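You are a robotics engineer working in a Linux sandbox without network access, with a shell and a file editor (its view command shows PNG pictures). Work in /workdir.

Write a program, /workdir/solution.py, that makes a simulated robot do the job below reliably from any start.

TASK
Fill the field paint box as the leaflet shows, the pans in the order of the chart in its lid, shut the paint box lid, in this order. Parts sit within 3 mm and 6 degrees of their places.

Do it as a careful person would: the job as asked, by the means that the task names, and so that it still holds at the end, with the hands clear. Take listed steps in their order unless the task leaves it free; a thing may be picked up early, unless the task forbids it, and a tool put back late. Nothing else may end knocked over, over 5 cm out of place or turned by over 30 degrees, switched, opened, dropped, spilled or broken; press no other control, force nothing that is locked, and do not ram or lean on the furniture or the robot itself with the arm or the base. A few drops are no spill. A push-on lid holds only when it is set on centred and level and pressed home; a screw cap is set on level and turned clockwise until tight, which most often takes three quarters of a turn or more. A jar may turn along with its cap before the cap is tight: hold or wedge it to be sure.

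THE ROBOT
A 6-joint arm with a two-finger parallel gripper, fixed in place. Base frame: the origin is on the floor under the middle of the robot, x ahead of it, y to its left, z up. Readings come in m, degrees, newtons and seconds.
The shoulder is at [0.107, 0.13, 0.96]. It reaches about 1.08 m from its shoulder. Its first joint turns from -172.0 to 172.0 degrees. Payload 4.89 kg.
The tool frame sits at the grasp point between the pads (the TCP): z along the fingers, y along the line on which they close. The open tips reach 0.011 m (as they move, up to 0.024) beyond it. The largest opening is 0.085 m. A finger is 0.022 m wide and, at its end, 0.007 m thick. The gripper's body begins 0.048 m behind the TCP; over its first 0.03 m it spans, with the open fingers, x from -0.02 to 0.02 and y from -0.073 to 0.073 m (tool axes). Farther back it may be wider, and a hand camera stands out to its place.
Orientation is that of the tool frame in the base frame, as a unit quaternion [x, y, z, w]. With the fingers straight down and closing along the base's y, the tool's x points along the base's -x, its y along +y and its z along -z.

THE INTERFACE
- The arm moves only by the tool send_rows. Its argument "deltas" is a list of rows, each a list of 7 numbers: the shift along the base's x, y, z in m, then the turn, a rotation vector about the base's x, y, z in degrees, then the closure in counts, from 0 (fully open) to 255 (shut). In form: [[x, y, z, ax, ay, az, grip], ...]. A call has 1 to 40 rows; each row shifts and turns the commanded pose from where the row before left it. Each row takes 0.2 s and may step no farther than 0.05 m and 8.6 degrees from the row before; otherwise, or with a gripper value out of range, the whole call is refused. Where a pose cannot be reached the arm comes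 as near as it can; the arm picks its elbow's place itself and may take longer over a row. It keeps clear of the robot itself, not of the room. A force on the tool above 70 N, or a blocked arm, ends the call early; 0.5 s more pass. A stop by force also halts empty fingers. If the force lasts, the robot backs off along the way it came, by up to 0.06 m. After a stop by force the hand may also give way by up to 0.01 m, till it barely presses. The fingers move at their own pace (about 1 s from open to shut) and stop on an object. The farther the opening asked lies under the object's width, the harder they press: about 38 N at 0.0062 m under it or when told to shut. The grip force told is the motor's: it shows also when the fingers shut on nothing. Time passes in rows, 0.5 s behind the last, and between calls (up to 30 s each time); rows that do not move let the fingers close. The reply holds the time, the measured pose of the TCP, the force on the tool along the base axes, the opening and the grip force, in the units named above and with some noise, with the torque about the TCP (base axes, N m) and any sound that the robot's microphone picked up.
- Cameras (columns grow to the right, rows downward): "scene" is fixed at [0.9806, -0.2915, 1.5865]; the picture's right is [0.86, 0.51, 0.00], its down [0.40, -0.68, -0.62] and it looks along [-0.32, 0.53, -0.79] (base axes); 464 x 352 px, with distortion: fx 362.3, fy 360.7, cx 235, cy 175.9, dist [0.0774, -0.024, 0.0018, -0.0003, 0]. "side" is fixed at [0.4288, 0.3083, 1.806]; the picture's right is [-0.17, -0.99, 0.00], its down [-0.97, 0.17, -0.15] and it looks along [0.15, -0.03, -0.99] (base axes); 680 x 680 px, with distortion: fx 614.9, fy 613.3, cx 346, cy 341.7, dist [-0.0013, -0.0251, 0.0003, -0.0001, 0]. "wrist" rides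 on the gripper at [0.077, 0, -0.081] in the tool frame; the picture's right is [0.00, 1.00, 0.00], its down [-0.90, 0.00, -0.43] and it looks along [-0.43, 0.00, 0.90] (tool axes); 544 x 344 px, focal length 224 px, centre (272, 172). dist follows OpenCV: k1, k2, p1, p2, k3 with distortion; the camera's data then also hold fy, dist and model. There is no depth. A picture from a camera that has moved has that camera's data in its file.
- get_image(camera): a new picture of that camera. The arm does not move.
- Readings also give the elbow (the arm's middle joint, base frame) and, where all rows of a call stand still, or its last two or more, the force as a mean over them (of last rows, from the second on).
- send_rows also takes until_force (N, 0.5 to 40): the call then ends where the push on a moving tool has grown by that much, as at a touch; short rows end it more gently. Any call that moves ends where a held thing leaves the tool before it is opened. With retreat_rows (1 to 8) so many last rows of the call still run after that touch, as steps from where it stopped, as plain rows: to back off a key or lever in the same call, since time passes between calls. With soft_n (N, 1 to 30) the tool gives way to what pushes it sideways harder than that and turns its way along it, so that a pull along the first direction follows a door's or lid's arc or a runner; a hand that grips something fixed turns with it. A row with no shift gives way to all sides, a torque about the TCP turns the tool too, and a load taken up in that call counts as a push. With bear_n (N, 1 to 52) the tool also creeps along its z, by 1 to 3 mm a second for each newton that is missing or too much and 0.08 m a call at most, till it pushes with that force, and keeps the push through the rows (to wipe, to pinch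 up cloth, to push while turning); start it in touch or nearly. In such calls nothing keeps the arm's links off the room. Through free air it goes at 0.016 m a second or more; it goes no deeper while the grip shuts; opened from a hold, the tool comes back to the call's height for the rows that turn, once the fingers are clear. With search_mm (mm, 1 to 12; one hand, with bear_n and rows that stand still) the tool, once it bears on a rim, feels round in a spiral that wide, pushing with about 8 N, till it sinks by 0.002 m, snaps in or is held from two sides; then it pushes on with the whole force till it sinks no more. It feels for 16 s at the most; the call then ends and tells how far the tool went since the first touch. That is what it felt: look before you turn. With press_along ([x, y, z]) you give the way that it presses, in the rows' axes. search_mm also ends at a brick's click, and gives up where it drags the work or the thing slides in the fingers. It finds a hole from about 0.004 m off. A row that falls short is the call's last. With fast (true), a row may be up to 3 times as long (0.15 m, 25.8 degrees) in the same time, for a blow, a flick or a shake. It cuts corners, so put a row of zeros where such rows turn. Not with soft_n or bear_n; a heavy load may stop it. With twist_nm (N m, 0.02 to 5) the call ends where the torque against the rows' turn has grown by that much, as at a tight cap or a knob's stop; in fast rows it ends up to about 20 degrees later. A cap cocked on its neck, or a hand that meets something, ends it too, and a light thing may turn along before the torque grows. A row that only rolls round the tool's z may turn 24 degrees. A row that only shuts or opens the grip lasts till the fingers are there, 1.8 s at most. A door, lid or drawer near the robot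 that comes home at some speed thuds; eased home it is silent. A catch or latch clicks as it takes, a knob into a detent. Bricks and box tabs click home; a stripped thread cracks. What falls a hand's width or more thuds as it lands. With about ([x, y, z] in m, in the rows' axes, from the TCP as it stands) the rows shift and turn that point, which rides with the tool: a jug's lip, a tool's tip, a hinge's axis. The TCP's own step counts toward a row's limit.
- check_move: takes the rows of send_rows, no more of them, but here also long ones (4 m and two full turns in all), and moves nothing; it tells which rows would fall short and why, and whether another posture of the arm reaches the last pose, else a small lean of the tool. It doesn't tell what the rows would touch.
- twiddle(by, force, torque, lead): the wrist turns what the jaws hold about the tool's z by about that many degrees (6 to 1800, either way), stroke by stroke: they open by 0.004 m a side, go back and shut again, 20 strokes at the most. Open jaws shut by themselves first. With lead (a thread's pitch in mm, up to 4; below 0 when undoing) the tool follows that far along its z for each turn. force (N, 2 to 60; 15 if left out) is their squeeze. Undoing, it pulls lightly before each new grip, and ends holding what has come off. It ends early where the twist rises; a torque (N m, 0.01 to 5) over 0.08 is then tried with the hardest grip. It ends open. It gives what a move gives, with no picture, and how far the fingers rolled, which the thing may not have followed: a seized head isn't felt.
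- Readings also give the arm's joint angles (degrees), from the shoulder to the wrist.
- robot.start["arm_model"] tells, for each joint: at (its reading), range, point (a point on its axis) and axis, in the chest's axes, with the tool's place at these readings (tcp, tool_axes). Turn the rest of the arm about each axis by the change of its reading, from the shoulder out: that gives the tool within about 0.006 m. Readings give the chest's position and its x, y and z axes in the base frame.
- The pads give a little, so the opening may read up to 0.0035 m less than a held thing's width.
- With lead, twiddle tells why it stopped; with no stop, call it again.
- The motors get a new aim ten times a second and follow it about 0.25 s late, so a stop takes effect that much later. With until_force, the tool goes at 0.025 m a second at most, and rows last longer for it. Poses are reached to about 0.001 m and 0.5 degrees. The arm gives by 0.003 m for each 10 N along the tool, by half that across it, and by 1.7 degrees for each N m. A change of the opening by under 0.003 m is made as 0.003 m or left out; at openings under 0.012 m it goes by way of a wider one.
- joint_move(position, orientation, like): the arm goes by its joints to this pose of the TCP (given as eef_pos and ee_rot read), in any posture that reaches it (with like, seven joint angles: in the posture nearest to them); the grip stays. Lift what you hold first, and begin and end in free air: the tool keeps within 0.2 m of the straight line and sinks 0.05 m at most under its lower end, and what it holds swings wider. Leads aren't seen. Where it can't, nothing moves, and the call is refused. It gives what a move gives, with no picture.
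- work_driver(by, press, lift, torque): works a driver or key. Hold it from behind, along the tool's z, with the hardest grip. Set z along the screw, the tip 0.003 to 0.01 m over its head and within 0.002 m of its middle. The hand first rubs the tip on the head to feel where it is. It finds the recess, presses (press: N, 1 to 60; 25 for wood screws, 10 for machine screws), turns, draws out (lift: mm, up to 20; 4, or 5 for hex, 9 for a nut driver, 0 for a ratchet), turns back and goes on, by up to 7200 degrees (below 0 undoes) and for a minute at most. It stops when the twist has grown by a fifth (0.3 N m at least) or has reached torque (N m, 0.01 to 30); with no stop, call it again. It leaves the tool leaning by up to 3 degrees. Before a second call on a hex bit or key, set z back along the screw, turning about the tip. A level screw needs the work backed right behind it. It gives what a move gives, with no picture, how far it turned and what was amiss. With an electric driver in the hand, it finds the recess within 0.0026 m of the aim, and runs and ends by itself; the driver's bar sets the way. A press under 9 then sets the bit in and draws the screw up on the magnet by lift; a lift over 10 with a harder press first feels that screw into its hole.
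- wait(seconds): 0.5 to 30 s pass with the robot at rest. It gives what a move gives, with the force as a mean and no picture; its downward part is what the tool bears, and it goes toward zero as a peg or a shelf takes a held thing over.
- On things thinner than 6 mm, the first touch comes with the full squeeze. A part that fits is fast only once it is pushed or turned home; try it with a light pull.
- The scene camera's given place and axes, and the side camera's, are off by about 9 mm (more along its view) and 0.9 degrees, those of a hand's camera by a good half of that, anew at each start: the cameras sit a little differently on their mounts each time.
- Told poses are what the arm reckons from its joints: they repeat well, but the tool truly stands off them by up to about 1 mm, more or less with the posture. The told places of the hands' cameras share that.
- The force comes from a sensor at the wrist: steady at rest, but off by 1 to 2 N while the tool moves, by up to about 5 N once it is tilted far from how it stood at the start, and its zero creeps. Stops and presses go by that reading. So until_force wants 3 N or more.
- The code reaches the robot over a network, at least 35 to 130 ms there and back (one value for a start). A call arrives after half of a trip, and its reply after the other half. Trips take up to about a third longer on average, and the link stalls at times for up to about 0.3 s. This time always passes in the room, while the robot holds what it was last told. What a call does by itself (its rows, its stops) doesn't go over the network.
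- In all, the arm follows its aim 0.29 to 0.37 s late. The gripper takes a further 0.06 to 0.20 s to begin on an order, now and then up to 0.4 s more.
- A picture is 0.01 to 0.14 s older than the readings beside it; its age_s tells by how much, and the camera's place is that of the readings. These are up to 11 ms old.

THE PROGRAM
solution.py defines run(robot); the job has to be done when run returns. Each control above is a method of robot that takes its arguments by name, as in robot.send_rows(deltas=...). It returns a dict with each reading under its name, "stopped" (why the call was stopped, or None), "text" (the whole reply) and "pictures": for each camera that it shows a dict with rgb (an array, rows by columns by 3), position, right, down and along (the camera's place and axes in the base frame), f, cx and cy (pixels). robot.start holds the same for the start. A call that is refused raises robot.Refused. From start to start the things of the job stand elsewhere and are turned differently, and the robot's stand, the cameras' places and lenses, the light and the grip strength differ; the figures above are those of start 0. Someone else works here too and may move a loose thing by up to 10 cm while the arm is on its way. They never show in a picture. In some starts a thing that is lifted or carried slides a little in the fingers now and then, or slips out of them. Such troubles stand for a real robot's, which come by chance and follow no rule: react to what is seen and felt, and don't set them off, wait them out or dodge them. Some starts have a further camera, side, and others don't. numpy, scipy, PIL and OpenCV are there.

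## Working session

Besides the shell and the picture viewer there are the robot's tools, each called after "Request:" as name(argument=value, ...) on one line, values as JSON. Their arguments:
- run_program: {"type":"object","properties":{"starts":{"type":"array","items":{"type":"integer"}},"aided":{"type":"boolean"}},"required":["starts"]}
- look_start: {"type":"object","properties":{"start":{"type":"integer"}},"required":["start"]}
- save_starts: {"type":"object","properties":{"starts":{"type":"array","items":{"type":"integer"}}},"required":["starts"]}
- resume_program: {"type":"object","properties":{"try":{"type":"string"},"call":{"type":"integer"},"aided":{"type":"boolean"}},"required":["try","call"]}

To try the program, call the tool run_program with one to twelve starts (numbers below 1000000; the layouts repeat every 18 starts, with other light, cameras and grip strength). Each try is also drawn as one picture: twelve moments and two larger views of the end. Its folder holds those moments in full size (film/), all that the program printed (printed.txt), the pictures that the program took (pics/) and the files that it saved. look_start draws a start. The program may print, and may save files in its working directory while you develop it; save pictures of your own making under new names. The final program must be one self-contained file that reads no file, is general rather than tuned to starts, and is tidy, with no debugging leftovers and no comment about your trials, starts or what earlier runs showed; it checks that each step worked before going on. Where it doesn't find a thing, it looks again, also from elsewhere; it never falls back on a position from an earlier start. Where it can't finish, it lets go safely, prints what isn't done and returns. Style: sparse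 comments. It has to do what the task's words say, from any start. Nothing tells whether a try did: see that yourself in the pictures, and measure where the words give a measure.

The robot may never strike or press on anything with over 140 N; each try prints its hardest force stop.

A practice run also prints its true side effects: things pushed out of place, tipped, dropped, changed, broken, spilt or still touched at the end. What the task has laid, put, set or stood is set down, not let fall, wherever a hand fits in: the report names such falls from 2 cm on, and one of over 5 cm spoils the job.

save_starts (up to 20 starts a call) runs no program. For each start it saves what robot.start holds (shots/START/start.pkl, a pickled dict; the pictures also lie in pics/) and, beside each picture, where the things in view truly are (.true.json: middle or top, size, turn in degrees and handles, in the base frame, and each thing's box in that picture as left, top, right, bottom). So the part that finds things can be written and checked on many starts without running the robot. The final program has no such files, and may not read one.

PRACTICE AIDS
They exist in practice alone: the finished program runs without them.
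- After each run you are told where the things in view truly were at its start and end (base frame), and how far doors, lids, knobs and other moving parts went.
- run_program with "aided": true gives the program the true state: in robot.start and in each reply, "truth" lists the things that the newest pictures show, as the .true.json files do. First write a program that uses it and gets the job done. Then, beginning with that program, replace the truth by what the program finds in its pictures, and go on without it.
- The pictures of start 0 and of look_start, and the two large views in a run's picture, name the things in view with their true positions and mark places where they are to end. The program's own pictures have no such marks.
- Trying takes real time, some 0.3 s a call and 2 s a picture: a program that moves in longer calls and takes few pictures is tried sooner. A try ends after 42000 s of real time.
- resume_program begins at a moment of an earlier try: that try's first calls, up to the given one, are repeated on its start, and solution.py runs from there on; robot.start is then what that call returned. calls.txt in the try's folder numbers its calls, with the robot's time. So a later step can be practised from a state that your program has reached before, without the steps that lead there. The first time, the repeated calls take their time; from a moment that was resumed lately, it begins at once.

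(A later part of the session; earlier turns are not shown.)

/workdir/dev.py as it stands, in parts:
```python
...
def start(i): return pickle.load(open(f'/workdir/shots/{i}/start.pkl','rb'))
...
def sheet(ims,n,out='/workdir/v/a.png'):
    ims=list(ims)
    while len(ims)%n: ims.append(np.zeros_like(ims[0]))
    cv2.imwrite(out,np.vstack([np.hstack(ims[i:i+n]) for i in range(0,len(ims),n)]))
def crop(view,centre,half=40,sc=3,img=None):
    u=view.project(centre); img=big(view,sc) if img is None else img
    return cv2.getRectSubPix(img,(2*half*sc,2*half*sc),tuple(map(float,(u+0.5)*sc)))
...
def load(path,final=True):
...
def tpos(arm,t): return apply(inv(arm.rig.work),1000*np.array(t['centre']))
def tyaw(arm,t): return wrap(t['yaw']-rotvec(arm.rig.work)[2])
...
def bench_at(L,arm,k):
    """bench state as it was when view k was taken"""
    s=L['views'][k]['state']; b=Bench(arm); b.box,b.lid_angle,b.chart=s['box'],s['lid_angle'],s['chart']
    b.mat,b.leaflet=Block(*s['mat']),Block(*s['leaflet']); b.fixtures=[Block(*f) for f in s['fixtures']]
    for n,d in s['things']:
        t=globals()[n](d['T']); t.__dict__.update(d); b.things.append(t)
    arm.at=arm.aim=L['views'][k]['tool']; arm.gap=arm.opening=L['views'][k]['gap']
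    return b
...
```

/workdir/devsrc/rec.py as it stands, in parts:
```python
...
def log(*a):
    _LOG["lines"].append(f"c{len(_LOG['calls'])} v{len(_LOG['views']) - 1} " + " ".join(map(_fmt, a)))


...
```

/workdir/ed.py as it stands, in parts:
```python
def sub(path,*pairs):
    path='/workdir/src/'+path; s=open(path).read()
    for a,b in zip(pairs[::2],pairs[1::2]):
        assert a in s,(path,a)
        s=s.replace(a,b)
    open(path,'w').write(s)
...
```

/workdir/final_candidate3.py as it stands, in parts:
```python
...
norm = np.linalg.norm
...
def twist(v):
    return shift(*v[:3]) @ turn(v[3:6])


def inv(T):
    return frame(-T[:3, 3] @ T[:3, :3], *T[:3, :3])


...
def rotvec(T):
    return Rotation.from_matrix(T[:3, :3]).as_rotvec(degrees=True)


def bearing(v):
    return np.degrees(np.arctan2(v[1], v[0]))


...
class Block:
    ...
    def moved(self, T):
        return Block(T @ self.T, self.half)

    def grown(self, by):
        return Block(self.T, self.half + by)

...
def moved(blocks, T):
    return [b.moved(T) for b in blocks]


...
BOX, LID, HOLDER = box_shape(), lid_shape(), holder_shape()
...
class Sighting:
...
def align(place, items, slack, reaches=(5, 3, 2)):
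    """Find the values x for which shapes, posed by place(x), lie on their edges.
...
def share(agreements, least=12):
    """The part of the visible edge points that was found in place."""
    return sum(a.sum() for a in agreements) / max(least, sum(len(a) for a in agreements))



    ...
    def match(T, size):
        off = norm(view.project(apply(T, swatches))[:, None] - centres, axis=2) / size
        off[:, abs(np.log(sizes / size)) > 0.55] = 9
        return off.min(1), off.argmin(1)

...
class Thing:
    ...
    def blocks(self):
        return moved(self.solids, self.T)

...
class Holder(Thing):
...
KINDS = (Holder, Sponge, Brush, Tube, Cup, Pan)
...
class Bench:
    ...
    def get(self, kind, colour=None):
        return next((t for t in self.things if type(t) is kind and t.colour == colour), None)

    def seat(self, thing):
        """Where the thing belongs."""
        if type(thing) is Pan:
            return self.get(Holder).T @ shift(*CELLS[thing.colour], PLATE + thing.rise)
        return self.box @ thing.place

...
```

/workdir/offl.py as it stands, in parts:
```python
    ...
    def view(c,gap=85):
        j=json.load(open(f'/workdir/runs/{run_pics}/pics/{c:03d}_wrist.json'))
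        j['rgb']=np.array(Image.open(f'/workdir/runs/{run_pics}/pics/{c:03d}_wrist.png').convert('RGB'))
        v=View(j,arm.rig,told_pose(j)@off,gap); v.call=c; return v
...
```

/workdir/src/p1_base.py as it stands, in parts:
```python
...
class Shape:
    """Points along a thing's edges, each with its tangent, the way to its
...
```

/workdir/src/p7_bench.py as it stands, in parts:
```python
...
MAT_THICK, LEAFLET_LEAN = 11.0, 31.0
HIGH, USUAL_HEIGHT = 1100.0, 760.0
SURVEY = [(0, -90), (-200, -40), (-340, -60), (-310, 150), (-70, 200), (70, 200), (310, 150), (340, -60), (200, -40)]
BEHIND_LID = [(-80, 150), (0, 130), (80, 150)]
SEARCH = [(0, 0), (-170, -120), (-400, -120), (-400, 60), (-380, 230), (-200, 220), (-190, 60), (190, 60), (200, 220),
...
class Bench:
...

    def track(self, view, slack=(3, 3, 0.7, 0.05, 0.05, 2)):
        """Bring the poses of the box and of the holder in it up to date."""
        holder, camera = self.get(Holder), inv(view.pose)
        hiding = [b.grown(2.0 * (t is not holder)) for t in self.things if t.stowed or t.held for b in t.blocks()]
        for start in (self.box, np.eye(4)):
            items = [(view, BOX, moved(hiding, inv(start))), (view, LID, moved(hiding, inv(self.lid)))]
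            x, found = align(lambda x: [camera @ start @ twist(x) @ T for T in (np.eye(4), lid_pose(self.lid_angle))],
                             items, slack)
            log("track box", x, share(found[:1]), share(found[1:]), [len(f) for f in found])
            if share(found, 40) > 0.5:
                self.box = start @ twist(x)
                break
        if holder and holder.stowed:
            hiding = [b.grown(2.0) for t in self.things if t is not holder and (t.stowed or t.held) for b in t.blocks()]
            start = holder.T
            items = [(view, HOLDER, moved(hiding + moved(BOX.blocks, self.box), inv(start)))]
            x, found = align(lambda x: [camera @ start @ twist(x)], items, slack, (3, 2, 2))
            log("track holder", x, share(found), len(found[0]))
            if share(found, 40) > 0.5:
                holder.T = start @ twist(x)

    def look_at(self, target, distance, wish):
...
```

```bash
cd /workdir; cat > t_o4.py <<'EOF'
from dev import *
import sys
L,arm,V=load(sys.argv[1])
lines={}
for l in L['lines']:
    m=re.match(r'c(\d+) v(\d+) (.*)',l)
    if m and m[3].startswith('track holder'): lines.setdefault(int(m[2]),[]).append(m[3][13:])
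for k in sorted(lines):
    if k+1>=len(L['views']) or k<int(sys.argv[2]) or k>int(sys.argv[3]): continue
    s=L['views'][k+1]['state']; h=[d for n,d in s['things'] if n=='Holder'][0]
    r=L['calls'][L['views'][k]['call']][2]
    tr=[t for t in r.get('truth',[]) if t['name']=='pan holder']
    T=inv(arm.rig.work)@L['views'][k]['tool']
    print(k,(inv(s['box'])@h['T'])[:3,3].round(1),'true',tpos(arm,tr[0])[:2].round(1) if tr else None,'est',h['T'][:2,3].round(1),'tool',T[:2,3].round(0),round(bearing(T[:3,0])),lines[k][-1])
EOF
timeout 200 python t_o4.py 033_start1019 100 172; sed -n 1,148p src/p2_parts.py
```

```text
106 [-23.5  12.6   3.8] true [-23.8  12.7] est [-23.4  12.3] tool [-36. -18.] -1 [0.2 0.1 0.3 0.0 -0.0 -0.1] 0.92 190
107 [-23.5  13.1   3.7] true [-23.8  13.7] est [-23.5  13.3] tool [-36. -18.] -1 [-0.1 1.0 -0.4 -0.0 0.0 0.0] 0.92 216
112 [-23.4  13.1   3.7] true [-23.8  13.7] est [-23.4  13.3] tool [-10. -17.] 0 [0.1 0.0 -0.0 0.0 0.0 -0.0] 0.96 137
113 [-23.6  13.1   3.6] true [-23.8  13.7] est [-23.3  13.2] tool [-10. -17.] 0 [0.1 -0.2 -0.1 0.0 0.0 0.1] 0.93 179
118 [-24.   12.9   3.9] true [-23.8  13.7] est [-24.3  13. ] tool [ 16. -16.] 180 [-1.0 -0.1 0.3 -0.0 -0.0 0.2] 0.83 131
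119 [-23.4  13.1   3.5] true [-23.8  13.7] est [-23.6  13.3] tool [ 15. -17.] 180 [0.7 0.2 -0.3 0.0 -0.0 -0.2] 0.85 150
129 [-24.2  13.1   3.5] true [-23.8  13.7] est [-24.1  13.2] tool [ 41. -17.] 180 [-0.5 -0.0 -0.2 0.0 0.0 0.2] 0.79 105
130 [-23.5  13.1   3.5] true [-23.8  13.7] est [-23.5  13.2] tool [ 41. -17.] 180 [0.6 -0.0 -0.1 0.0 0.0 -0.1] 0.75 115
135 [-23.6  12.5   3.1] true [-23.8  13.7] est [-24.   12.8] tool [83. 42.] -180 [-0.5 -0.4 -0.4 -0.0 0.0 0.0] 0.99 67
136 [-23.6  12.5   2.9] true [-23.8  13.7] est [-23.9  12.8] tool [82. 43.] -180 [0.1 -0.1 -0.1 -0.0 0.0 0.0] 0.97 77
141 [-23.5  13.2   3.5] true [-23.8  13.7] est [-23.6  13.4] tool [ 83. -17.] 180 [0.3 0.6 0.8 0.0 -0.0 -0.1] 0.82 70
142 [-23.5  13.1   3.5] true [-23.8  13.7] est [-23.7  13.4] tool [ 83. -17.] -180 [-0.1 0.0 -0.2 0.0 0.0 0.2] 0.80 71
147 [-24.1  13.5   3.4] true [-23.8  13.7] est [-23.7  13.6] tool [-45. -60.] 180 [-0.0 0.3 0.3 0.0 0.0 0.0] 0.98 69
148 [-24.3  13.4   3.4] true [-23.8  13.7] est [-24.2  13.4] tool [-16. -61.] 180 [-0.5 -0.3 -0.2 0.0 0.0 -0.2] 0.97 97
149 [-26.4  13.5   3.4] true [-23.8  13.7] est [-26.1  13.6] tool [-72. -59.] 0 [-1.9 0.2 0.2 0.0 0.0 0.0] 0.96 133
150 [-28.1  13.4   3.5] true [-23.8  13.7] est [-27.7  13.5] tool [-71. -59.] 0 [-1.6 -0.1 0.1 0.0 0.0 -0.0] 0.91 131
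151 [-30.3  13.5   3.4] true [-23.8  13.7] est [-29.8  13.6] tool [-72. -59.] 0 [-2.1 0.2 -0.1 0.0 0.0 -0.0] 0.89 142
156 [-29.6  13.3   3.5] true [-23.8  13.7] est [-29.8  13.3] tool [ 74. -61.] -180 [0.0 -0.4 0.0 0.0 0.0 0.1] 0.82 50
157 [-29.4  13.5   3.3] true [-23.8  13.7] est [-29.8  13.4] tool [ 90. -61.] -180 [-0.0 0.2 -0.2 0.0 0.0 0.1] 0.96 83
159 [-27.7  13.1   3.1] true [-23.8  13.7] est [-28.   13.3] tool [ 81. -16.] -180 [-0.0 0.3 -0.5 0.0 0.0 -0.0] 0.84 115
160 [-27.3  13.6   2.7] true [-23.8  13.7] est [-27.3  13.3] tool [-15. -63.] -180 [0.7 -0.0 0.2 0.0 -0.0 0.0] 0.96 93
161 [-26.5  12.5   3.1] true [-23.8  13.7] est [-26.8  12.6] tool [-65.  28.] 150 [0.6 -0.7 0.1 -0.0 -0.0 0.0] 0.83 77
162 [-26.6  12.5   2.9] true [-23.8  13.7] est [-27.1  12.3] tool [-39.  28.] 150 [-0.3 -0.2 -0.2 -0.0 0.0 0.0] 0.74 134
163 [-26.7  12.6   3. ] true [-23.8  13.7] est [-27.1  12.7] tool [-12.  29.] 150 [-0.0 0.4 -0.1 -0.0 0.0 -0.1] 0.71 178
164 [-26.3  12.7   3.1] true [-23.8  13.7] est [-27.   12.8] tool [13. 29.] 150 [0.1 0.0 0.3 -0.0 0.0 0.0] 0.65 215
165 [-26.5  12.7   3.3] true [-23.8  13.7] est [-26.8  12.6] tool [40. 28.] 150 [0.2 -0.1 -0.0 -0.0 0.0 -0.0] 0.63 230
166 [-26.4  12.7   3.1] true [-23.8  13.7] est [-27.   12.8] tool [67. 29.] 150 [-0.1 0.2 -0.0 -0.0 0.0 0.1] 0.61 221
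167 [-27.7  13.2   3.4] true [-23.8  13.7] est [-27.5  13.1] tool [-61. -17.] -180 [-0.6 0.3 0.2 0.0 0.0 -0.0] 0.63 160
168 [-26.5  13.1   3.3] true [-23.8  13.7] est [-26.6  13.1] tool [-34. -18.] -180 [0.9 -0.1 -0.1 0.0 0.0 0.0] 0.59 233
169 [-26.4  13.1   3.4] true [-23.8  13.7] est [-26.8  13.1] tool [ -8. -18.] -180 [-0.2 -0.0 0.2 0.0 0.0 -0.0] 0.56 296
170 [-26.2  13.1   3.6] true [-23.8  13.7] est [-26.6  13. ] tool [ 18. -18.] -180 [0.2 -0.0 0.0 0.0 0.0 0.0] 0.53 340
171 [-26.2  13.1   3.5] true [-23.8  13.7] est [-26.6  12.9] tool [ 71. -18.] -180 [-0.1 -0.1 -0.5 0.0 -0.0 0.0] 0.53 274

# ---------------------------------------------------------------- the parts

BOX_X, BOX_Y, BOX_TOP, WALL, BOX_FLOOR = 108.25, 74.25, 15.5, 3.0, 3.9
DIVIDER_TOP, DIVIDER_HALF = 10.5, 1.25
SIDE_DIVIDER, FRONT_DIVIDER, CUP_DIVIDER, TUBE_DIVIDER = 59.8, -47.9, 12.2, 18.5
LID_DEPTH, CHART_DEPTH, LID_OPEN = 11.0, 8.15, 115.0
SWATCH_HALF, SWATCH_PITCH = (15.05, 22.4), 33.1
SWATCHES = np.array([[(column - 2.5) * SWATCH_PITCH, -rise, CHART_DEPTH]
                     for rise in (109.1, 42.3) for column in range(6)])
CHART_PAPER = np.array([(x, -y, CHART_DEPTH) for x in range(-95, 96, 5) for y in (14, 69, 75, 81, 137)])

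HOLDER_HALF = (80.7, 58.0)
PLATE, CELL_TOP, RIB_TOP, RIB_HALF = 2.3, 7.0, 17.8, (35.0, 2.0)
CELL_HALF, CELL_WALL, PITCH = (11.0, 16.0), 2.2, 26.15
CELLS = np.array([[(column - 2.5) * PITCH, y] for y in (30.0, -30.0) for column in range(6)])

PAN_HALF = np.array([10.0, 15.0, 6.0])
PAN_RIM = 1.5


def lid_pose(angle):
    """The lid's frame: on the hinge, and in line with the box's when shut."""
    return shift(0, BOX_Y, BOX_TOP) @ turn(X, -angle)


def box_shape():
    ix, iy = BOX_X - WALL, BOX_Y - WALL
    walls = [Block.span((s * ix, s * BOX_X), (-BOX_Y, BOX_Y), (0, BOX_TOP)) for s in (-1, 1)]
    walls += [Block.span((-BOX_X, BOX_X), (s * iy, s * BOX_Y), (0, BOX_TOP)) for s in (-1, 1)]
    height, thick = (0, DIVIDER_TOP), np.array([-DIVIDER_HALF, DIVIDER_HALF])
    dividers = [
        Block.span((-ix, ix), FRONT_DIVIDER + thick, height),
        Block.span(SIDE_DIVIDER + thick, (FRONT_DIVIDER, iy), height),
        Block.span((SIDE_DIVIDER, ix), CUP_DIVIDER + thick, height),
        Block.span(TUBE_DIVIDER + thick, (-iy, FRONT_DIVIDER), height)]
    top = shift(z=BOX_TOP)
    edges = outline(top, BOX_X, BOX_Y, signed=False, step=6)[:3]
    edges += outline(top, ix, iy, signed=False, step=6)[:3]
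    for d in dividers:
        sides = outline(d.T @ shift(z=d.half[2]), *d.half[:2], signed=False, step=6, trim=5)
        edges += sides[:2] if d.half[0] < d.half[1] else sides[2:]
    floor = Block.span((-BOX_X, BOX_X), (-BOX_Y, BOX_Y), (0, BOX_FLOOR))
    return Shape(edges, walls + dividers + [floor])


def lid_shape():
    ix, length, depth = BOX_X - WALL, 2 * BOX_Y, (0, LID_DEPTH)
    blocks = [Block.span((-BOX_X, BOX_X), (-length, 0), (CHART_DEPTH, LID_DEPTH))]
    blocks += [Block.span((s * ix, s * BOX_X), (-length, 0), depth) for s in (-1, 1)]
    blocks += [Block.span((-BOX_X, BOX_X), ys, depth) for ys in ((-WALL, 0), (-length, WALL - length))]
    edges = [e for s in SWATCHES
             for e in outline(shift(*s) @ turn(X, 180), *SWATCH_HALF, bright=False, step=7, trim=4)]
    return Shape(edges, blocks)


def holder_shape():
    (hx, hy), (cx, cy) = HOLDER_HALF, CELL_HALF
    height = (0, CELL_TOP)
    blocks = [Block.span((-hx, hx), (-hy, hy), (0, PLATE)),
              Block(shift(z=RIB_TOP / 2), (*RIB_HALF, RIB_TOP / 2))]
    edges = outline(shift(z=PLATE), hx, hy, step=6)[2:]
    edges += outline(shift(z=RIB_TOP), *RIB_HALF, signed=False, step=5)[2:]
    for x, y in CELLS:
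        edges += outline(shift(x, y, CELL_TOP), cx, cy, bright=False, step=5, trim=3)
    for y in CELLS[::6, 1]:
        edges += outline(shift(0, y, CELL_TOP), 3 * PITCH + 2, cy + CELL_WALL, step=6, trim=3)
        blocks += [Block.span((-hx, hx), (y + s * cy, y + s * (cy + CELL_WALL)), height) for s in (-1, 1)]
        blocks += [Block.span((x - 2, x + 2), (y - cy, y + cy), height) for x in PITCH * np.arange(-3, 4)]
    return Shape(edges, blocks)


def rod_shape(sections, eye, channel="white"):
    """The outline and the colour bands of a round rod along x, as seen from eye.

    A section gives x, two half widths, and the tone of the stretch after it:
    1 for brighter than the ground, -1 for darker, 0 to leave it out.
    """
    def point(section, angle):
        x, wide, high, _ = section
        angle = np.arctan2(eye[2] / high, eye[1] / wide) + np.radians(angle)
        return np.array([x, wide * np.cos(angle), high * np.sin(angle)])

    edges, facing = [], unit(eye)
    for i, section in enumerate(sections):
        before, tone = sections[i - 1][3], section[3]
        for side in (-90, 90) if tone else ():
            a, b = point(section, side), point(sections[i + 1], side)
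            if norm(b - a) > 6:
                edges.append(edge(a, b, tone * np.sign(side) * unit(np.cross(X, eye)), facing, step=2.5))
        if tone != before:
            end_on = (i == 0 and eye[0] < section[0]) or (i == len(sections) - 1 and eye[0] > section[0])
            arc = [point(section, 180 * end_on + a) for a in (-45, -15, 15, 45)]
            edges += [edge(a, b, np.sign(before - tone) * X, facing, trim=0.7) for a, b in zip(arc, arc[1:])]
    return Shape(edges, channel=channel, play=1.1)


def hull_edges(points, eye, signed=True):
    """The outline of a convex thing that is brighter than its ground, as seen from eye."""
    seen = apply(swing(eye, Z), points - eye)
    hull = points[cv2.convexHull(np.float32(1000 * seen[:, :2] / seen[:, 2:]), returnPoints=False)[:, 0]]
    edges = []
    for a, b in zip(hull, np.roll(hull, 1, 0)):
        out = unit(np.cross(b - a, eye))
        if norm(np.cross(b - a, unit(eye))) > 4:
            edges.append(edge(a, b, out * np.sign(out @ a), unit(eye), signed, 2.5, 1))
    return np.vstack(edges)


BOX, LID, HOLDER = box_shape(), lid_shape(), holder_shape()
RING = ring(1, 0, count=8)[:, :3]


# ---------------------------------------------------------------- the hand

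PAD_HALF, PAD_THICK, PAD_LENGTH, WIDEST = 11.0, 7.5, 37.5, 85.0
HAND_BODY = [Block.span((-20, 20), (-43, 43), (-105, -48)),
             Block.span((-38, 38), (-38, 38), (-215, -100)),
             Block.span((-58, -28), (-19, 19), (-123, -84)),
             Block.span((35, 70), (-8, 8), (-130, -100)),
             Block.span((58, 108), (-25, 25), (-125, -74))]


def tip_reach(gap):
    """How far the finger tips stand out beyond the TCP."""
    return np.sqrt(57.5 ** 2 - (gap / 2 - 5.5) ** 2) - 33.0


def corner_dip(pitch):
    """How much lower than its middle a pitched finger tip's corner is."""
    return PAD_HALF * abs(np.tan(np.radians(pitch)))


def finger_blocks(gap):
    h, tip = gap / 2, tip_reach(gap)
    heel = np.array([0, h + 26, tip - 52])
    knuckle = np.array([0, 58.0 + 0.06 * gap, -68 - 0.2 * gap])
    blocks = []
    for s in (-1, 1):
        side = np.array([1, s, 1])
        bar = unit((heel - knuckle) * side)
        blocks += [
            Block.span((-PAD_HALF, PAD_HALF), (s * h, s * (h + PAD_THICK)), (tip - PAD_LENGTH, tip)),
            Block.span((-8, 8), (s * h, s * (h + 13.5)), (tip - 45, tip - 6)),
            Block.span((-15, 15), (s * h, s * (h + 30)), (tip - 60, tip - 40)),
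            Block(frame((heel + knuckle) * side / 2, X, np.cross(bar, X), bar),
                  (19, 7.5, norm(heel - knuckle) / 2 + 6))]
    return blocks
```

```bash
cd /workdir; grep -n "class Shape" -A32 src/p1_base.py; grep -n "def edge" -A22 src/p1_base.py | head -50; ls runs/*/log.pkl | awk -F/ '{printf "%s ",$2}'
```

```text
163:class Shape:
164-    """Points along a thing's edges, each with its tangent, the way to its
165-    darker side, the normal of its face and whether that contrast is certain.
166-    swells says that blur widens the bright side; play is the misfit allowed, in pixels."""
167-
168-    def __init__(self, edges, blocks=(), channel="white", swells=False, play=0.9):
169-        rows = np.vstack(edges)
170-        self.points, self.along, self.out, self.normal = np.split(rows[:, :12], 4, axis=1)
171-        self.signed = rows[:, 12] > 0
172-        self.blocks, self.channel, self.swells, self.play = list(blocks), channel, swells, play
173-
174-
175-def edge(a, b, out, normal=Z, signed=True, step=3.0, trim=1.5):
176-    a, b = np.asarray(a, float), np.asarray(b, float)
177-    length = norm(b - a)
178-    s = np.linspace(trim, length - trim, max(2, round(length / step)))[:, None]
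179-    rest = np.r_[unit(b - a), out, normal, signed]
180-    return np.hstack([a + s * unit(b - a), np.tile(rest, (len(s), 1))])
181-
182-
183-def outline(T, hx, hy, bright=True, **options):
184-    """The edges of a rectangle that is brighter, or darker, than its surround."""
185-    x, y, z, c = T[:3].T
186-    sign = 1 if bright else -1
187-    return [edge(c + s * h * u - k * v, c + s * h * u + k * v, sign * s * u, z, **options)
188-            for u, h, v, k in ((x, hx, y, hy), (y, hy, x, hx)) for s in (-1, 1)]
189-
190-
191-def ring(radius, z, bright=True, signed=True, count=40):
192-    a = np.linspace(0, 2 * np.pi, count, endpoint=False)
193-    radial = np.column_stack([np.cos(a), np.sin(a), 0 * a])
194-    return np.hstack([radius * radial + z * Z, np.cross(Z, radial), radial * (1 if bright else -1),
195-                      np.tile(np.r_[Z, signed], (count, 1))])
175:def edge(a, b, out, normal=Z, signed=True, step=3.0, trim=1.5):
176-    a, b = np.asarray(a, float), np.asarray(b, float)
177-    length = norm(b - a)
178-    s = np.linspace(trim, length - trim, max(2, round(length / step)))[:, None]
179-    rest = np.r_[unit(b - a), out, normal, signed]
180-    return np.hstack([a + s * unit(b - a), np.tile(rest, (len(s), 1))])
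181-
182-
183-def outline(T, hx, hy, bright=True, **options):
184-    """The edges of a rectangle that is brighter, or darker, than its surround."""
185-    x, y, z, c = T[:3].T
186-    sign = 1 if bright else -1
187-    return [edge(c + s * h * u - k * v, c + s * h * u + k * v, sign * s * u, z, **options)
188-            for u, h, v, k in ((x, hx, y, hy), (y, hy, x, hx)) for s in (-1, 1)]
189-
190-
191-def ring(radius, z, bright=True, signed=True, count=40):
192-    a = np.linspace(0, 2 * np.pi, count, endpoint=False)
193-    radial = np.column_stack([np.cos(a), np.sin(a), 0 * a])
194-    return np.hstack([radius * radial + z * Z, np.cross(Z, radial), radial * (1 if bright else -1),
195-                      np.tile(np.r_[Z, signed], (count, 1))])
196-
005_start0 007_start0 007_start2 008_start1 008_start10 008_start11 008_start13 008_start2 008_start5 008_start8 009_start0 010_start0 011_start0 011_start3 012_start0 013_start15 014_start0 014_start2 014_start4 014_start7 015_start1 015_start17 015_start3 015_start5 015_start6 015_start8 015_start9 016_start9 017_start17 017_start3 017_start6 018_start10 018_start11 018_start12 018_start13 018_start14 018_start15 018_start16 019_start17 019_start6 020_start19 020_start24 020_start26 020_start35 021_start19 021_start21 021_start24 021_start29 022_start23 022_start25 022_start27 022_start28 022_start30 022_start32 022_start34 022_start39 023_start39 024_start20 024_start23 024_start31 024_start57 026_start1009 026_start1012 027_start1009 027_start1012 028_start1012 028_start23 029_start1012 029_start23 032_start1019 032_start1026 033_start1019 033_start1026 
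```

```bash
cd /workdir; cat > t_o5.py <<'EOF'
from dev import *
import sys
def split(axis):
    s=copy.copy(HOLDER); k=abs(HOLDER.out[:,axis])>0.5
    for n in ('points','along','out','normal','signed'): setattr(s,n,getattr(HOLDER,n)[k])
    return s
HS=[split(0),split(1)]
def fit(view,b,start,grow=2.0):
    holder=b.get(Holder); camera=inv(view.pose)
    hiding=[k.grown(grow) for t in b.things if t is not holder and (t.stowed or t.held) for k in t.blocks()]
    bl=moved(hiding+moved(BOX.blocks,b.box),inv(start))
    x,found=align(lambda x:[camera@start@twist(x)]*2,[(view,s,bl) for s in HS],(3,3,0.7,0.05,0.05,2),(3,2,2))
    return start@twist(x),found
if __name__=='__main__':
  L,arm,V=load(sys.argv[1])
  ks=sorted({int(m[2]) for l in L['lines'] if (m:=re.match(r'c(\d+) v(\d+) track holder',l))})
  for k in ks:
    if k+1>=len(L['views']) or not int(sys.argv[2])<=k<=int(sys.argv[3]): continue
    b=bench_at(L,arm,k); b.box=L['views'][k+1]['state']['box']
    for t in b.things:
        if type(t) is Pan and k>140: t.stowed=True
    T,found=fit(V[k],b,b.box@Holder.place)
    print(k,(inv(b.box@Holder.place)@T)[:3,3].round(1),[f"{f.sum():.0f}/{len(f)}" for f in found],end=' | ' if k%2 else '\n')
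EOF
timeout 400 python t_o5.py 033_start1019 21 171
```

```text
23 [-0.8 -0.  -0.1] ['105/108', '234/243'] | 43 [-0.8  0.  -0.2] ['105/120', '188/197'] | 44 [-0.8  0.  -0.2] ['105/117', '210/218']
49 [-0.7  0.1 -0.2] ['106/120', '212/219'] | 50 [-0.8 -0.  -0.2] ['109/120', '225/240']
60 [-0.4 -0.  -0.3] ['97/120', '195/203']
61 [-0.4 -0.1 -0.3] ['109/119', '219/237'] | 66 [-0.4 -0.1 -0.3] ['77/96', '141/151']
67 [-0.5 -0.1 -0.4] ['91/97', '197/213'] | 72 [-0.7 -0.2 -0.2] ['69/90', '173/184']
73 [-0.7 -0.2 -0.3] ['81/91', '197/212'] | 78 [-0.6 -0.3 -0.4] ['56/78', '146/154']
79 [-0.5 -0.2 -0.5] ['54/75', '159/175'] | 84 [-0.7  0.1  0. ] ['52/66', '125/143']
85 [-0.6  0.2  0. ] ['59/66', '144/163'] | 90 [-0.5  0.2  0. ] ['54/65', '142/156']
91 [-0.6  0.3 -0.1] ['62/68', '155/176'] | 106 [-0.3  0.2  0.1] ['61/72', '126/142']
107 [-0.3  0.8  0. ] ['65/72', '153/175'] | 112 [-0.1  0.7  0.1] ['43/54', '94/106']
113 [-0.3  0.8 -0.1] ['48/54', '136/159'] | 118 [-0.7  0.6  0.2] ['18/30', '84/123']
119 [-0.6  0.7  0. ] ['23/30', '121/148'] | 129 [-0.9  0.8 -0.3] ['12/24', '75/105'] | 130 [-0.6  0.8 -0.2] ['12/24', '87/121']
135 [-0.3  0.3 -0.8] ['12/12', '59/61'] | 136 [-0.3  0.2 -0.9] ['7/7', '64/66']
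141 [-0.1  0.7 -0.1] ['5/5', '48/60'] | 142 [-0.3  0.8 -0.2] ['6/6', '53/66']
147 [-0.9  0.9 -0.2] ['12/12', '61/61'] | 148 [-0.8  1.  -0.4] ['14/20', '101/104']
149 [-0.6  1.  -0.2] ['12/13', '124/131'] | 150 [-0.6  0.9 -0.2] ['14/15', '124/128']
151 [-0.9  1.  -0.2] ['13/16', '123/130'] | 156 [-0.3  0.8 -0.2] ['8/8', '64/70']
157 [-0.2  1.1 -0.3] ['12/12', '86/87'] | 159 [-0.4  0.8 -0.7] ['12/12', '87/109'] | 160 [-1.   1.  -0.7] ['15/15', '105/107']
161 [-0.9  0.1 -0.9] ['12/12', '64/71'] | 162 [-1.   0.2 -1. ] ['12/12', '94/101']
163 [-0.2  0.3 -1. ] ['10/13', '112/115'] | 164 [-0.4  0.3 -0.9] ['6/6', '120/129']
165 [-0.1  0.3 -1. ] ['7/7', '118/127'] | 166 [-0.1  0.3 -0.9] ['10/10', '116/125']
167 [-0.9  0.9 -0.3] ['12/12', '72/91'] | 168 [-0.9  0.9 -0.5] ['12/12', '89/116']
169 [-1.1  0.9 -0.5] ['1/2', '101/132'] | 170 [ 0.   0.8 -0.4] ['1/1', '106/135']
171 [-0.1  0.8 -0.4] ['12/12', '88/105'] | 
```

```bash
cd /workdir; cat > t_o6.py <<'EOF'
from t_o5 import *
for r in sys.argv[1:]:
  L,arm,V=load(r)
  ks=sorted({int(m[2]) for l in L['lines'] if (m:=re.match(r'c(\d+) v(\d+) track holder',l))})
  rows=[]
  for k in ks:
    if k+1>=len(L['views']): continue
    try: b=bench_at(L,arm,k)
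    except Exception: continue
    nx=L['views'][k+1]['state']; b.box=nx['box']
    old=[d for n,d in nx['things'] if n=='Holder'][0]['T']
    for t in b.things:
        if type(t) is Pan and t.in_box and t.colour is not None and norm(t.at-b.seat(t)[:3,3])<5: t.stowed=True
    T,found=fit(V[k],b,b.box@Holder.place)
    back=inv(b.box@Holder.place)
    rows.append([k,*(back@T)[:2,3],*(back@old)[:2,3],found[0].sum(),len(found[0]),found[1].sum(),len(found[1])])
  R=np.array(rows); med=np.median(R[:,1:3],0)
  ok=(R[:,5]/np.maximum(R[:,6],10)>0.45)
  print(r,len(R),'median',med.round(1),'new dev',abs(R[ok,1:3]-med).max(0).round(1),'all',abs(R[:,1:3]-med).max(0).round(1),'old dev',abs(R[:,3:5]-med).max(0).round(1),'max abs',abs(R[ok,1:3]).max(0).round(1),'weak',(~ok).sum(),flush=True)
  pickle.dump(R,open(f'/tmp/trk_{r}.pkl','wb'))
EOF
(timeout 570 python t_o6.py 021_start19 021_start21 021_start24 021_start29 022_start23 022_start25 022_start27 022_start28 033_start1026 018_start10 018_start11 018_start12 > /tmp/o6a.txt 2>&1 &) ; timeout 570 python t_o6.py 022_start30 022_start32 022_start34 022_start39 024_start20 024_start23 024_start31 024_start57 018_start13 018_start14 018_start15 018_start16 > /tmp/o6b.txt 2>&1; sleep 5; cat /tmp/o6a.txt /tmp/o6b.txt
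```

```text
021_start19 36 median [ 0.2 -0.5] new dev [0.8 0.3] all [0.8 0.3] old dev [0.8 0.4] max abs [1.  0.8] weak 5
021_start21 34 median [-0.5  0.2] new dev [1.6 0.3] all [1.6 0.3] old dev [1.9 0.3] max abs [1.  0.4] weak 2
021_start24 34 median [ 0.2 -0.5] new dev [0.4 0.4] all [0.5 0.4] old dev [0.8 0.5] max abs [0.7 0.9] weak 1
021_start29 34 median [-0.1  0.1] new dev [0.9 0.6] all [0.9 0.6] old dev [0.8 0.6] max abs [1.  0.7] weak 0
022_start23 32 median [ 0.1 -0.1] new dev [0.7 0.5] all [0.7 0.5] old dev [0.8 0.5] max abs [0.7 0.6] weak 5
022_start30 34 median [0.3 0.5] new dev [2.3 0.6] all [2.3 0.6] old dev [0.5 0.7] max abs [2. 1.] weak 1
022_start32 34 median [-0.  -0.6] new dev [0.8 0.4] all [0.8 0.7] old dev [0.8 0.4] max abs [0.7 1. ] weak 2
022_start34 34 median [-0.1 -0.6] new dev [0.9 0.4] all [0.9 0.4] old dev [1.  0.5] max abs [0.9 0.9] weak 1
022_start39 32 median [ 0.5 -0.4] new dev [0.5 0.4] all [0.5 0.4] old dev [0.5 0.4] max abs [0.9 0.7] weak 1
024_start20 35 median [ 0.4 -0.5] new dev [0.7 0.4] all [0.7 0.4] old dev [0.8 0.5] max abs [1.  0.9] weak 2
```

```bash
cd /workdir; python - <<'EOF'
import glob,pickle,numpy as np
np.set_printoptions(precision=1,suppress=True,linewidth=150)
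A=[]
for f in glob.glob('/tmp/trk_*.pkl'):
    R=pickle.load(open(f,'rb')); 
    good=R[R[:,5]>30]; ref=np.median(good[-4:,1:3],0)
    late=R[R[:,0]>=good[-4,0]]
    for r in late: A.append([r[5],r[6],r[1]-ref[0],r[3]-ref[0],r[2]-ref[1],r[0]])
A=np.array(A)
for lo,hi in ((0,4),(4,8),(8,12),(12,16),(16,24),(24,200)):
    s=A[(A[:,0]>=lo)&(A[:,0]<hi)]
    print(lo,hi,len(s),'new rms/max',s[:,2].std().round(2),abs(s[:,2]).max().round(1),'old',s[:,3].std().round(2),abs(s[:,3]).max().round(1))
print(A[abs(A[:,2])>1.0])
EOF
```

```text
0 4 11 new rms/max 0.29 0.6 old 0.35 0.7
4 8 28 new rms/max 0.72 2.7 old 0.39 0.9
8 12 14 new rms/max 0.29 0.8 old 0.29 0.9
12 16 50 new rms/max 0.47 1.5 old 0.44 1.2
16 24 26 new rms/max 0.4 1.5 old 0.51 1.8
24 200 43 new rms/max 0.18 0.4 old 0.17 0.3
[[ 12.   12.   -1.1  -1.2   0.1 148. ]
 [ 14.   15.   -1.5  -1.2   0.4 149. ]
 [ 13.   13.   -1.1  -1.1   0.3 147. ]
 [ 19.   19.    1.5   1.8  -0.2 121. ]
 [  6.   18.   -2.5  -0.2   0.1 113. ]
 [  6.    6.   -2.7  -0.5   0.1 114. ]]
```

```bash
cd /workdir; sed -n 215,330p src/p4_things.py; grep -n "paint tube None" runs/033_start1026/log.txt | head -3; awk '/== paint tube/{f=1} f&&!/track/' runs/033_start1026/log.txt | head -40 | cut -c1-140
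```

```text
    presses on it to nudge it, and gearing how much farther the tip then has to go sideways.
    """

    drops, entry = (7.0, 8.0, 8.5, 9.0, 10.0, 11.0, 12.0), 15.0
    waists, crest, gearing = [], np.zeros(3), 1.0

    def rest_on(self, levels, views, screens):
        return self

    def misfit(self, goal):
        return norm(self.at - goal[:3, 3]), between(self.T[:3, 0], goal[:3, 0])

    def in_bay(self, seat):
        return (abs(self.at - seat[:3, 3]) < (9, 7, 8)).all() and self.misfit(seat)[1] < 12

    def view_cost(self, direction, earlier):
        return super().view_cost(direction, earlier) + 80 * abs(direction @ self.T[:3, 0])

    def restings(self):
        return [shift(z=self.rise) @ turn(X, roll) for roll in (0, 20, -20, 40, -40, 60, -60)]

    def rod_grips(self, waists, rolls, pitches, depths):
        return [grip_at(shift(x) @ turn(X, roll) @ FROM_ABOVE @ turn(Z, side), girth, pitch,
                        depth - 0.8 * corner_dip(min(abs(pitch), 24)), cost=abs(pitch) + 0.3 * abs(x) - depth)
                for (x, girth), roll, pitch, depth, side in itertools.product(waists, rolls, pitches, depths, (0, 180))]

    def grips(self):
        return self.rod_grips(self.waists[:1], [0], (0, 12, -12), [2.0])

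    def loose_grips(self):
        return self.rod_grips(self.waists, range(-90, 91, 10), range(-48, 49, 8), (4.0, 2.0))


class Brush(Rod):
    """Its red half lies towards -x."""

    name, half, rise = "brush", np.array([55.5, 5.5, 5.5]), 5.5
    waists, crest, gearing = [(x, 11.0) for x in (0, 22, -22, 42, -42)], np.array([0, 0, 5.5]), 2.0
    slack, sure = (6, 6, 5, 3, 3, 6), 0.55
    alike = [turn(X, a) for a in range(-50, 51, 10)]
    solids = [Block(turn(X, a), (55.5, 5.1, 2.1)) for a in range(0, 180, 45)]
    place = shift(-44.0, -60.2, BOX_FLOOR + rise)

    def shape(self, eye):
        red, channel = (1, "warm") if self.in_box else (-1, "white")
        return rod_shape([(-55.2, 4.2, 4.2, red), (-53, 5.5, 5.5, red), (0, 5.5, 5.5, 2), (53, 5.5, 5.5, 2),
                          (55.2, 4.2, 4.2, 0)], eye, channel)

    def gauge(self, view, screens, seat):
        """Its flanks mirror the bay's walls, so go by the middle of each half and by their joint."""
        xs, ys = np.arange(-48, 48, 0.5), np.arange(-10, 10.1, 0.25)
        points = apply(seat, np.stack(np.meshgrid(xs, ys, 0), -1)[:, :, 0])
        warm, middles = np.sqrt(sample(view.channels["warm"], view.project(points))), []
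        for half in (xs < -10, xs > 10):
            profile = np.median(warm[:, half], 1)
            weight = np.clip((profile - profile.min()) / np.ptp(profile) - 0.3, 0, 0.25)
            runs = ndimage.label(weight)[0]
            weight *= runs == runs[np.argmax(ndimage.uniform_filter1d(profile, 30) * (weight > 0))]
            middles.append(ys @ weight / weight.sum())
        crest = np.sqrt(sample(view.channels["white"], view.project(points + self.rise * Z)))
        crest = crest[abs(ys - np.mean(middles)) < 2].mean(0)
        joint = xs[np.argmax(ndimage.gaussian_filter1d(crest, 2, order=1) * (abs(xs) < 8))]
        self.T = seat @ flat(joint, np.mean(middles), 0, bearing((58, middles[1] - middles[0])))
        red, metal = (view.colours(apply(self.T, [(s * x, 0, 3) for x in range(8, 50, 4)])) for s in (-1, 1))
        self.fit = np.mean((red[:, 0] > 1.4 * red[:, 1]) & (metal[:, 1] > 2 * red[:, 1]))

    @classmethod
    def guesses(cls, view, top, levels):
        for at, yaw in blobs(top["red"] > 132, (42, 68), (6, 20)):
            for z in (*levels(at), 5.5):
                T = flat(*view.on_level(view.project(at), z + cls.rise)[0], yaw)
                ends = [apply(T, [(s * x, y, 2) for x in range(33, 78, 4) for y in (-2, 0, 2, 9, -9)]) for s in (1, -1)]
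                ends = [np.log(view.colours(e).min(1) + 3).reshape(-1, 5) for e in ends]
                shine = [np.median(e[:, :3].max(1) - e[:, 3:].mean(1)) for e in ends]
                yield cls(T @ turn(Z, 180 * (shine[1] > shine[0])) @ shift(27.7))


class Tube(Rod):
    """Its cap lies towards +x."""

    name, half, rise, squeeze = "paint tube", np.array([35.5, 8.5, 7.0]), 6.0, 2.5
    waists, crest, lead = [(10, 14.0), (27, 12.6)], np.array([0, 0, 6.8]), 1.4
    slack, reaches, sure = (6, 6, 5, 20, 20, 8), (6, 4, 3, 2), 0.6
    alike = [np.eye(4), turn(X, 180)]
    solids = [Block.span((-35.5, -5), (-8.5, 8.5), (-4, 4))]
    solids += [Block(shift(15) @ turn(X, a), (20.5, 6.5, 2.7)) for a in range(0, 180, 45)]
    place = shift(62.5, -60.2, BOX_FLOOR + rise)

    def shape(self, eye):
        dark = 0 if self.in_box else -1
        return rod_shape([(-35.3, 8.7, 1, 1), (-19.8, 8.2, 3, dark), (18.4, 6.4, 6.4, 1), (21, 6.3, 6.3, dark),
                          (35.6, 6.3, 6.3, 0)], eye)

    def check(self, views, screens):
        view = min(views, key=lambda v: norm(v.eye - self.eye))
        tail, body, cap = (np.median(view.colours(apply(self.T, [(x + d, 0, 0) for d in (-3, 0, 3)])), 0)
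                           for x in (-28, 0, 28))
        return body[2] > 1.3 * body[0] and tail.min() > 2 * max(body.min(), cap.min())

    def loose_grips(self):
        lengthwise = itertools.product((90, -90), range(-90, 91, 10), (4, 2, 0), (0, 5, -5, 10, -10, 12, -12))
        return super().loose_grips() + [
            grip_at(turn(Z, side) @ FROM_ABOVE, 2 * self.half[0], pitch, depth, offset, 35 + abs(offset) - depth)
            for side, pitch, depth, offset in lengthwise]

    @classmethod
    def guesses(cls, view, top, levels):
        blue = np.maximum(top["red"], top["yellow"] - 2)
        for at, yaw in (b for limit in (86, 79) for b in blobs(blue < limit, (30, 58), (8, 24), 5)):
            for roll, z, end in itertools.product((0, 50, -50), levels(at), (0, 180)):
                centre = view.on_level(view.project(at), z + cls.rise)[0]
                yield cls(flat(*centre, yaw + end) @ turn(Y, -3) @ turn(X, roll))


class Pan(Thing):
    """Its paint lies towards +z. colour is its place in the chart, once its tone has been seen."""
280:c493 v134 == paint tube None (None [218.7 70.8 6.2] 1.00 2 False 2.86)
281:c493 v134 plan paint tube None 2.86 14.00 30.00 False
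288:c509 v138 == paint tube None (None [63.8 -61.9 11.8] 0.96 2 False 6.51)
c493 v134 == paint tube None (None [218.7 70.8 6.2] 1.00 2 False 2.86)
c493 v134 plan paint tube None 2.86 14.00 30.00 False
c496 v135 pregrasp 0.88 [0.2 0.1 0.0] [-0.0 0.2 0.1]
c499 v135 gripped 14.70 17.10 [0.3 -0.2 -0.2] 14.00 14.00
c500 v136 held 0.80 [-0.2 -0.0 0.0] [0.0 -0.0 0.0] 14.70 17.10
c500 v136 held 0.80 [0.0 -0.0 -0.4] [0.0 0.4 0.0] 14.70 17.10
c501 v136 drop 8.02 0.30 [-0.2 -0.1 0.0]
c502 v136 TROUBLE a move was cut short (stopped in row 17: the held thing left the tool; the commanded pose is now the measured one)
c509 v138 == paint tube None (None [63.8 -61.9 11.8] 0.96 2 False 6.51)
c511 v139 verify 0.97 [0.9 -2.6 1.9] (3.33 5.19)
c524 v139 stroke [0.0 2.6 0.0] -0.91 [-0.7 -0.7 4.6] 0 0.25
c530 v140 verify 0.97 [1.4 -2.5 1.9] (3.42 5.02)
c542 v140 stroke [0.0 2.5 0.0] -0.51 [-0.1 -0.3 2.7] 0 0.26
c548 v141 verify 0.94 [1.4 -2.4 1.9] (3.31 5.29)
c560 v141 stroke [0.0 2.4 0.0] -0.40 [-0.7 -0.1 4.9] 0 0.26
c566 v142 verify 0.97 [1.3 -1.8 1.7] (2.82 5.22)
c579 v142 stroke [0.0 1.8 0.0] -1.03 [-0.5 -0.3 4.5] 0 0.28
c585 v143 verify 0.97 [1.7 -1.6 1.5] (2.79 4.95)
c597 v143 stroke [-1.7 -0.0 -0.0] -0.63 [-0.0 -0.6 2.4] 0 0.29
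c603 v144 verify 0.97 [-0.5 -1.3 1.7] (2.23 5.27)
c616 v144 stroke [0.0 1.3 0.0] -0.59 [0.7 -0.6 5.1] 0 0.29
c622 v145 verify 0.97 [-0.5 -0.8 1.7] (1.95 5.93)
c634 v145 stroke [0.0 0.9 0.0] -0.74 [0.2 -0.8 2.6] 0 0.30
c640 v146 verify 0.97 [-0.9 -1.0 1.6] (2.08 6.48)
c640 v146 CHECK
c644 v148 final water cup None 0.62 [2.3 0.8 -0.2] (2.41 1.44)
c646 v149 verify 0.62 [0.6 -0.6 0.2] (0.92 1.62)
c646 v149 final sponge None 1.00 [1.1 -0.8 -0.1] (1.35 0.75)
c646 v149 final brush None 1.00 [1.0 -0.7 0.0] (1.24 0.34)
c646 v149 final paint tube None 0.97 [-0.9 -0.6 1.6] (1.93 6.20)
c646 v149 final paint pan 0 1.00 [0.1 0.0 1.3] (1.26 2.91)
c646 v149 final paint pan 1 1.00 [0.4 0.5 1.1] (1.27 2.47)
c646 v149 final paint pan 2 1.00 [0.9 0.3 1.1] (1.49 1.85)
c646 v149 final paint pan 3 1.00 [-0.0 0.7 0.9] (1.13 3.49)
c646 v149 final paint pan 4 1.00 [-0.7 0.4 1.0] (1.27 2.44)
c646 v149 final paint pan 5 0.95 [0.0 0.4 0.5] (0.67 2.11)
c646 v149 final paint pan 6 1.00 [-0.2 -0.2 1.3] (1.32 2.57)
c646 v149 final paint pan 7 1.00 [0.4 -0.3 0.9] (1.07 1.56)
c646 v149 final paint pan 8 1.00 [0.4 0.1 1.4] (1.43 1.62)
c646 v149 final paint pan 9 1.00 [0.9 -0.5 0.9] (1.37 0.60)
```

```bash
cd /workdir; cat > t_o7.py <<'EOF'
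from dev import *
L,arm,V=load('033_start1026')
ims=[]
for k in (139,142,144,146):
    r=L['calls'][L['views'][k]['call']][2]
    for t in r['truth']:
        if t['name']=='gouache tube': print(k,tpos(arm,t).round(1),round(tyaw(arm,t),1),{a:t[a] for a in t if a not in('name','centre','box')})
    b=bench_at(L,arm,k+1); t=b.get(Tube); print('   est',t.at,rotvec(t.T))
    ims.append(crop(V[k],t.at,60,4))
sheet(ims,4)
for r in ('033_start1019','024_start20','024_start23'):
    L,arm,V=load(r)
    for n,kw,rr in L['calls'][::-1]:
        tt=[t for t in rr.get('truth',[]) if t['name']=='gouache tube']
        if tt: print(r,tpos(arm,tt[0]).round(1),round(tyaw(arm,tt[0]),1),tt[0].get('tilt')); break
EOF
timeout 200 python t_o7.py
```

```text
139 [ 64.3 -62.8  10.2] -2.9 {'size': [0.071, 0.017, 0.014], 'yaw': -48.0, 'tilt': 177, 'foot_top_z': [0.752, 0.769]}
   est [ 63.72 -62.46  11.77] [-5.21 -4.31 -2.95]
142 [ 63.6 -62.1  10.2] -2.9 {'size': [0.071, 0.017, 0.014], 'yaw': -48.0, 'tilt': 177, 'foot_top_z': [0.752, 0.769]}
   est [ 64.25 -61.71  11.74] [-5.07 -4.79 -2.16]
144 [ 62.2 -62.1  10.2] -2.9 {'size': [0.071, 0.017, 0.014], 'yaw': -48.0, 'tilt': 177, 'foot_top_z': [0.752, 0.769]}
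   est [ 62.04 -61.01  11.71] [-4.9  -5.05 -1.84]
146 [ 61.5 -61.4  10.2] -3.9 {'size': [0.071, 0.017, 0.014], 'yaw': -49.0, 'tilt': 177, 'foot_top_z': [0.752, 0.769]}
   est [ 61.77 -60.56  11.7 ] [-4.97 -5.17 -4.02]
033_start1019 [ 62.2 -60.2  10.9] 0.0 3
024_start20 [ 63.1 -59.3  10.2] -0.8 3
024_start23 [ 62.4 -59.2  10. ] -0.9 3
```

View /workdir/v/a.png

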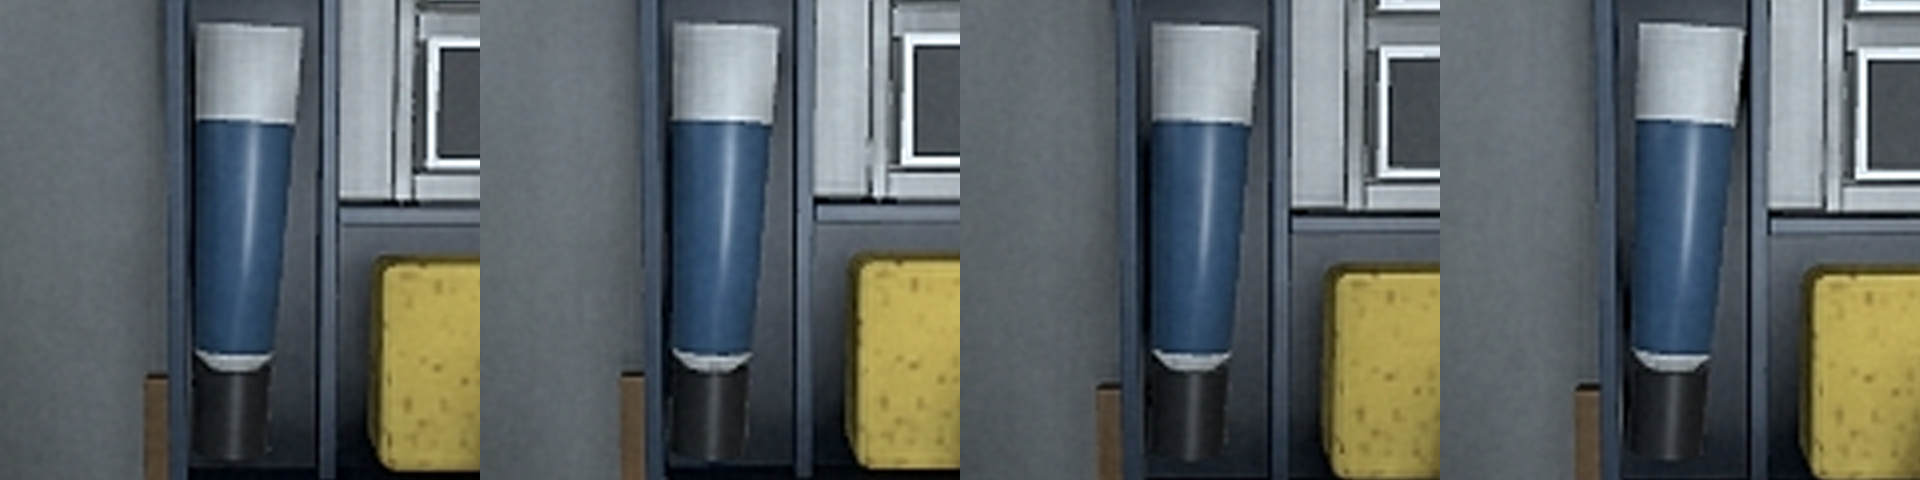

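```bash
cd /workdir; cat ed.py | head -20; python - <<'EOF'
from ed import sub
sub('p7_bench.py','''    def track(self, view, slack=(3, 3, 0.7, 0.05, 0.05, 2)):
        """Bring the poses of the box and of the holder in it up to date."""
        holder, camera = self.get(Holder), inv(view.pose)
''','''    def move_stowed(self, motion, kinds=KINDS):
        for thing in self.things:
            if thing.stowed and type(thing) in kinds:
                thing.T = motion @ thing.T

    def track(self, view):
        """Bring the poses of the box and of what is stowed in it up to date."""
        holder, camera = self.get(Holder), inv(view.pose)
''','''                             items, slack)
''','''                             items, TRACKING)
''','''                self.box = start @ twist(x)
                break
        if holder and holder.stowed:
            hiding = [b.grown(2.0) for t in self.things if t is not holder and (t.stowed or t.held) for b in t.blocks()]
            start = holder.T
            items = [(view, HOLDER, moved(hiding + moved(BOX.blocks, self.box), inv(start)))]
            x, found = align(lambda x: [camera @ start @ twist(x)], items, slack, (3, 2, 2))
            log("track holder", x, share(found), len(found[0]))
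            if share(found, 40) > 0.5:
                holder.T = start @ twist(x)
''','''                self.move_stowed(start @ twist(x) @ inv(self.box))
                self.box = start @ twist(x)
                break
        if holder and holder.stowed:
            self.track_holder(holder, view)

    def track_holder(self, holder, view):
        """The pans hide most of its cross edges; where few are left, two fits have to agree."""
        camera, seat, fits = inv(view.pose), self.seat(holder), []
        hiding = [b.grown(2.0) for t in self.things if t is not holder and (t.stowed or t.held) for b in t.blocks()]
        for start in (holder.T, seat):
            items = [(view, HOLDER.facing(way), moved(hiding + moved(BOX.blocks, self.box), inv(start)))
                     for way in (X, Y)]
            x, found = align(lambda x: [camera @ start @ twist(x)] * 2, items, TRACKING, (3, 2, 2))
            fits.append((min(f.sum() * (share([f]) > 0.45) for f in found), start @ twist(x)))
        support, T = max(fits, key=lambda fit: fit[0])
        agreed = support > 10 and norm((fits[0][1] - fits[1][1])[:2, 3]) < 0.5
        log("track holder", [(s, (inv(seat) @ F)[:3, 3]) for s, F in fits], agreed)
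        if support > 24 or (agreed and abs(T - seat)[:2, 3].max() < HOLDER_PLAY):
            self.move_stowed(T @ inv(holder.T), (Holder, Pan))
''','''HIGH, USUAL_HEIGHT = 1100.0, 760.0
''','''HIGH, USUAL_HEIGHT = 1100.0, 760.0
TRACKING, HOLDER_PLAY = (3, 3, 0.7, 0.05, 0.05, 2), 1.5
''')
sub('p1_base.py','''        self.blocks, self.channel, self.swells, self.play = list(blocks), channel, swells, play
''','''        self.blocks, self.channel, self.swells, self.play = list(blocks), channel, swells, play

    def facing(self, way):
        """The part of it whose edges lie across that way."""
        rows = np.column_stack([self.points, self.along, self.out, self.normal, self.signed])
        return Shape([rows[abs(self.out @ way) > 0.5]], self.blocks, self.channel, self.swells, self.play)
''')
EOF
grep -n "KINDS" src/*.py | head -4; grep -n "\.track(" src/*.py devsrc/*.py
```

```text
def sub(path,*pairs):
    path='/workdir/src/'+path; s=open(path).read()
    for a,b in zip(pairs[::2],pairs[1::2]):
        assert a in s,(path,a)
        s=s.replace(a,b)
    open(path,'w').write(s)
def cut(path,a,b,new):
    path='/workdir/src/'+path; s=open(path).read(); i=s.index(a); j=s.index(b,i) if b else len(s)
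    open(path,'w').write(s[:i]+new+s[j:])
src/p4_things.py:425:KINDS = (Holder, Sponge, Brush, Tube, Cup, Pan)
src/p7_bench.py:62:    def move_stowed(self, motion, kinds=KINDS):
src/p7_bench.py:199:        for kind in KINDS:
src/p8_hand.py:267:                self.bench.track(view)
src/p9_job.py:28:        bench.track(view)
src/p9_job.py:173:            bench.track(view)
devsrc/exp3.py:24:    self.bench.track(view)
devsrc/exp4.py:10:    self.bench.track(view)
```

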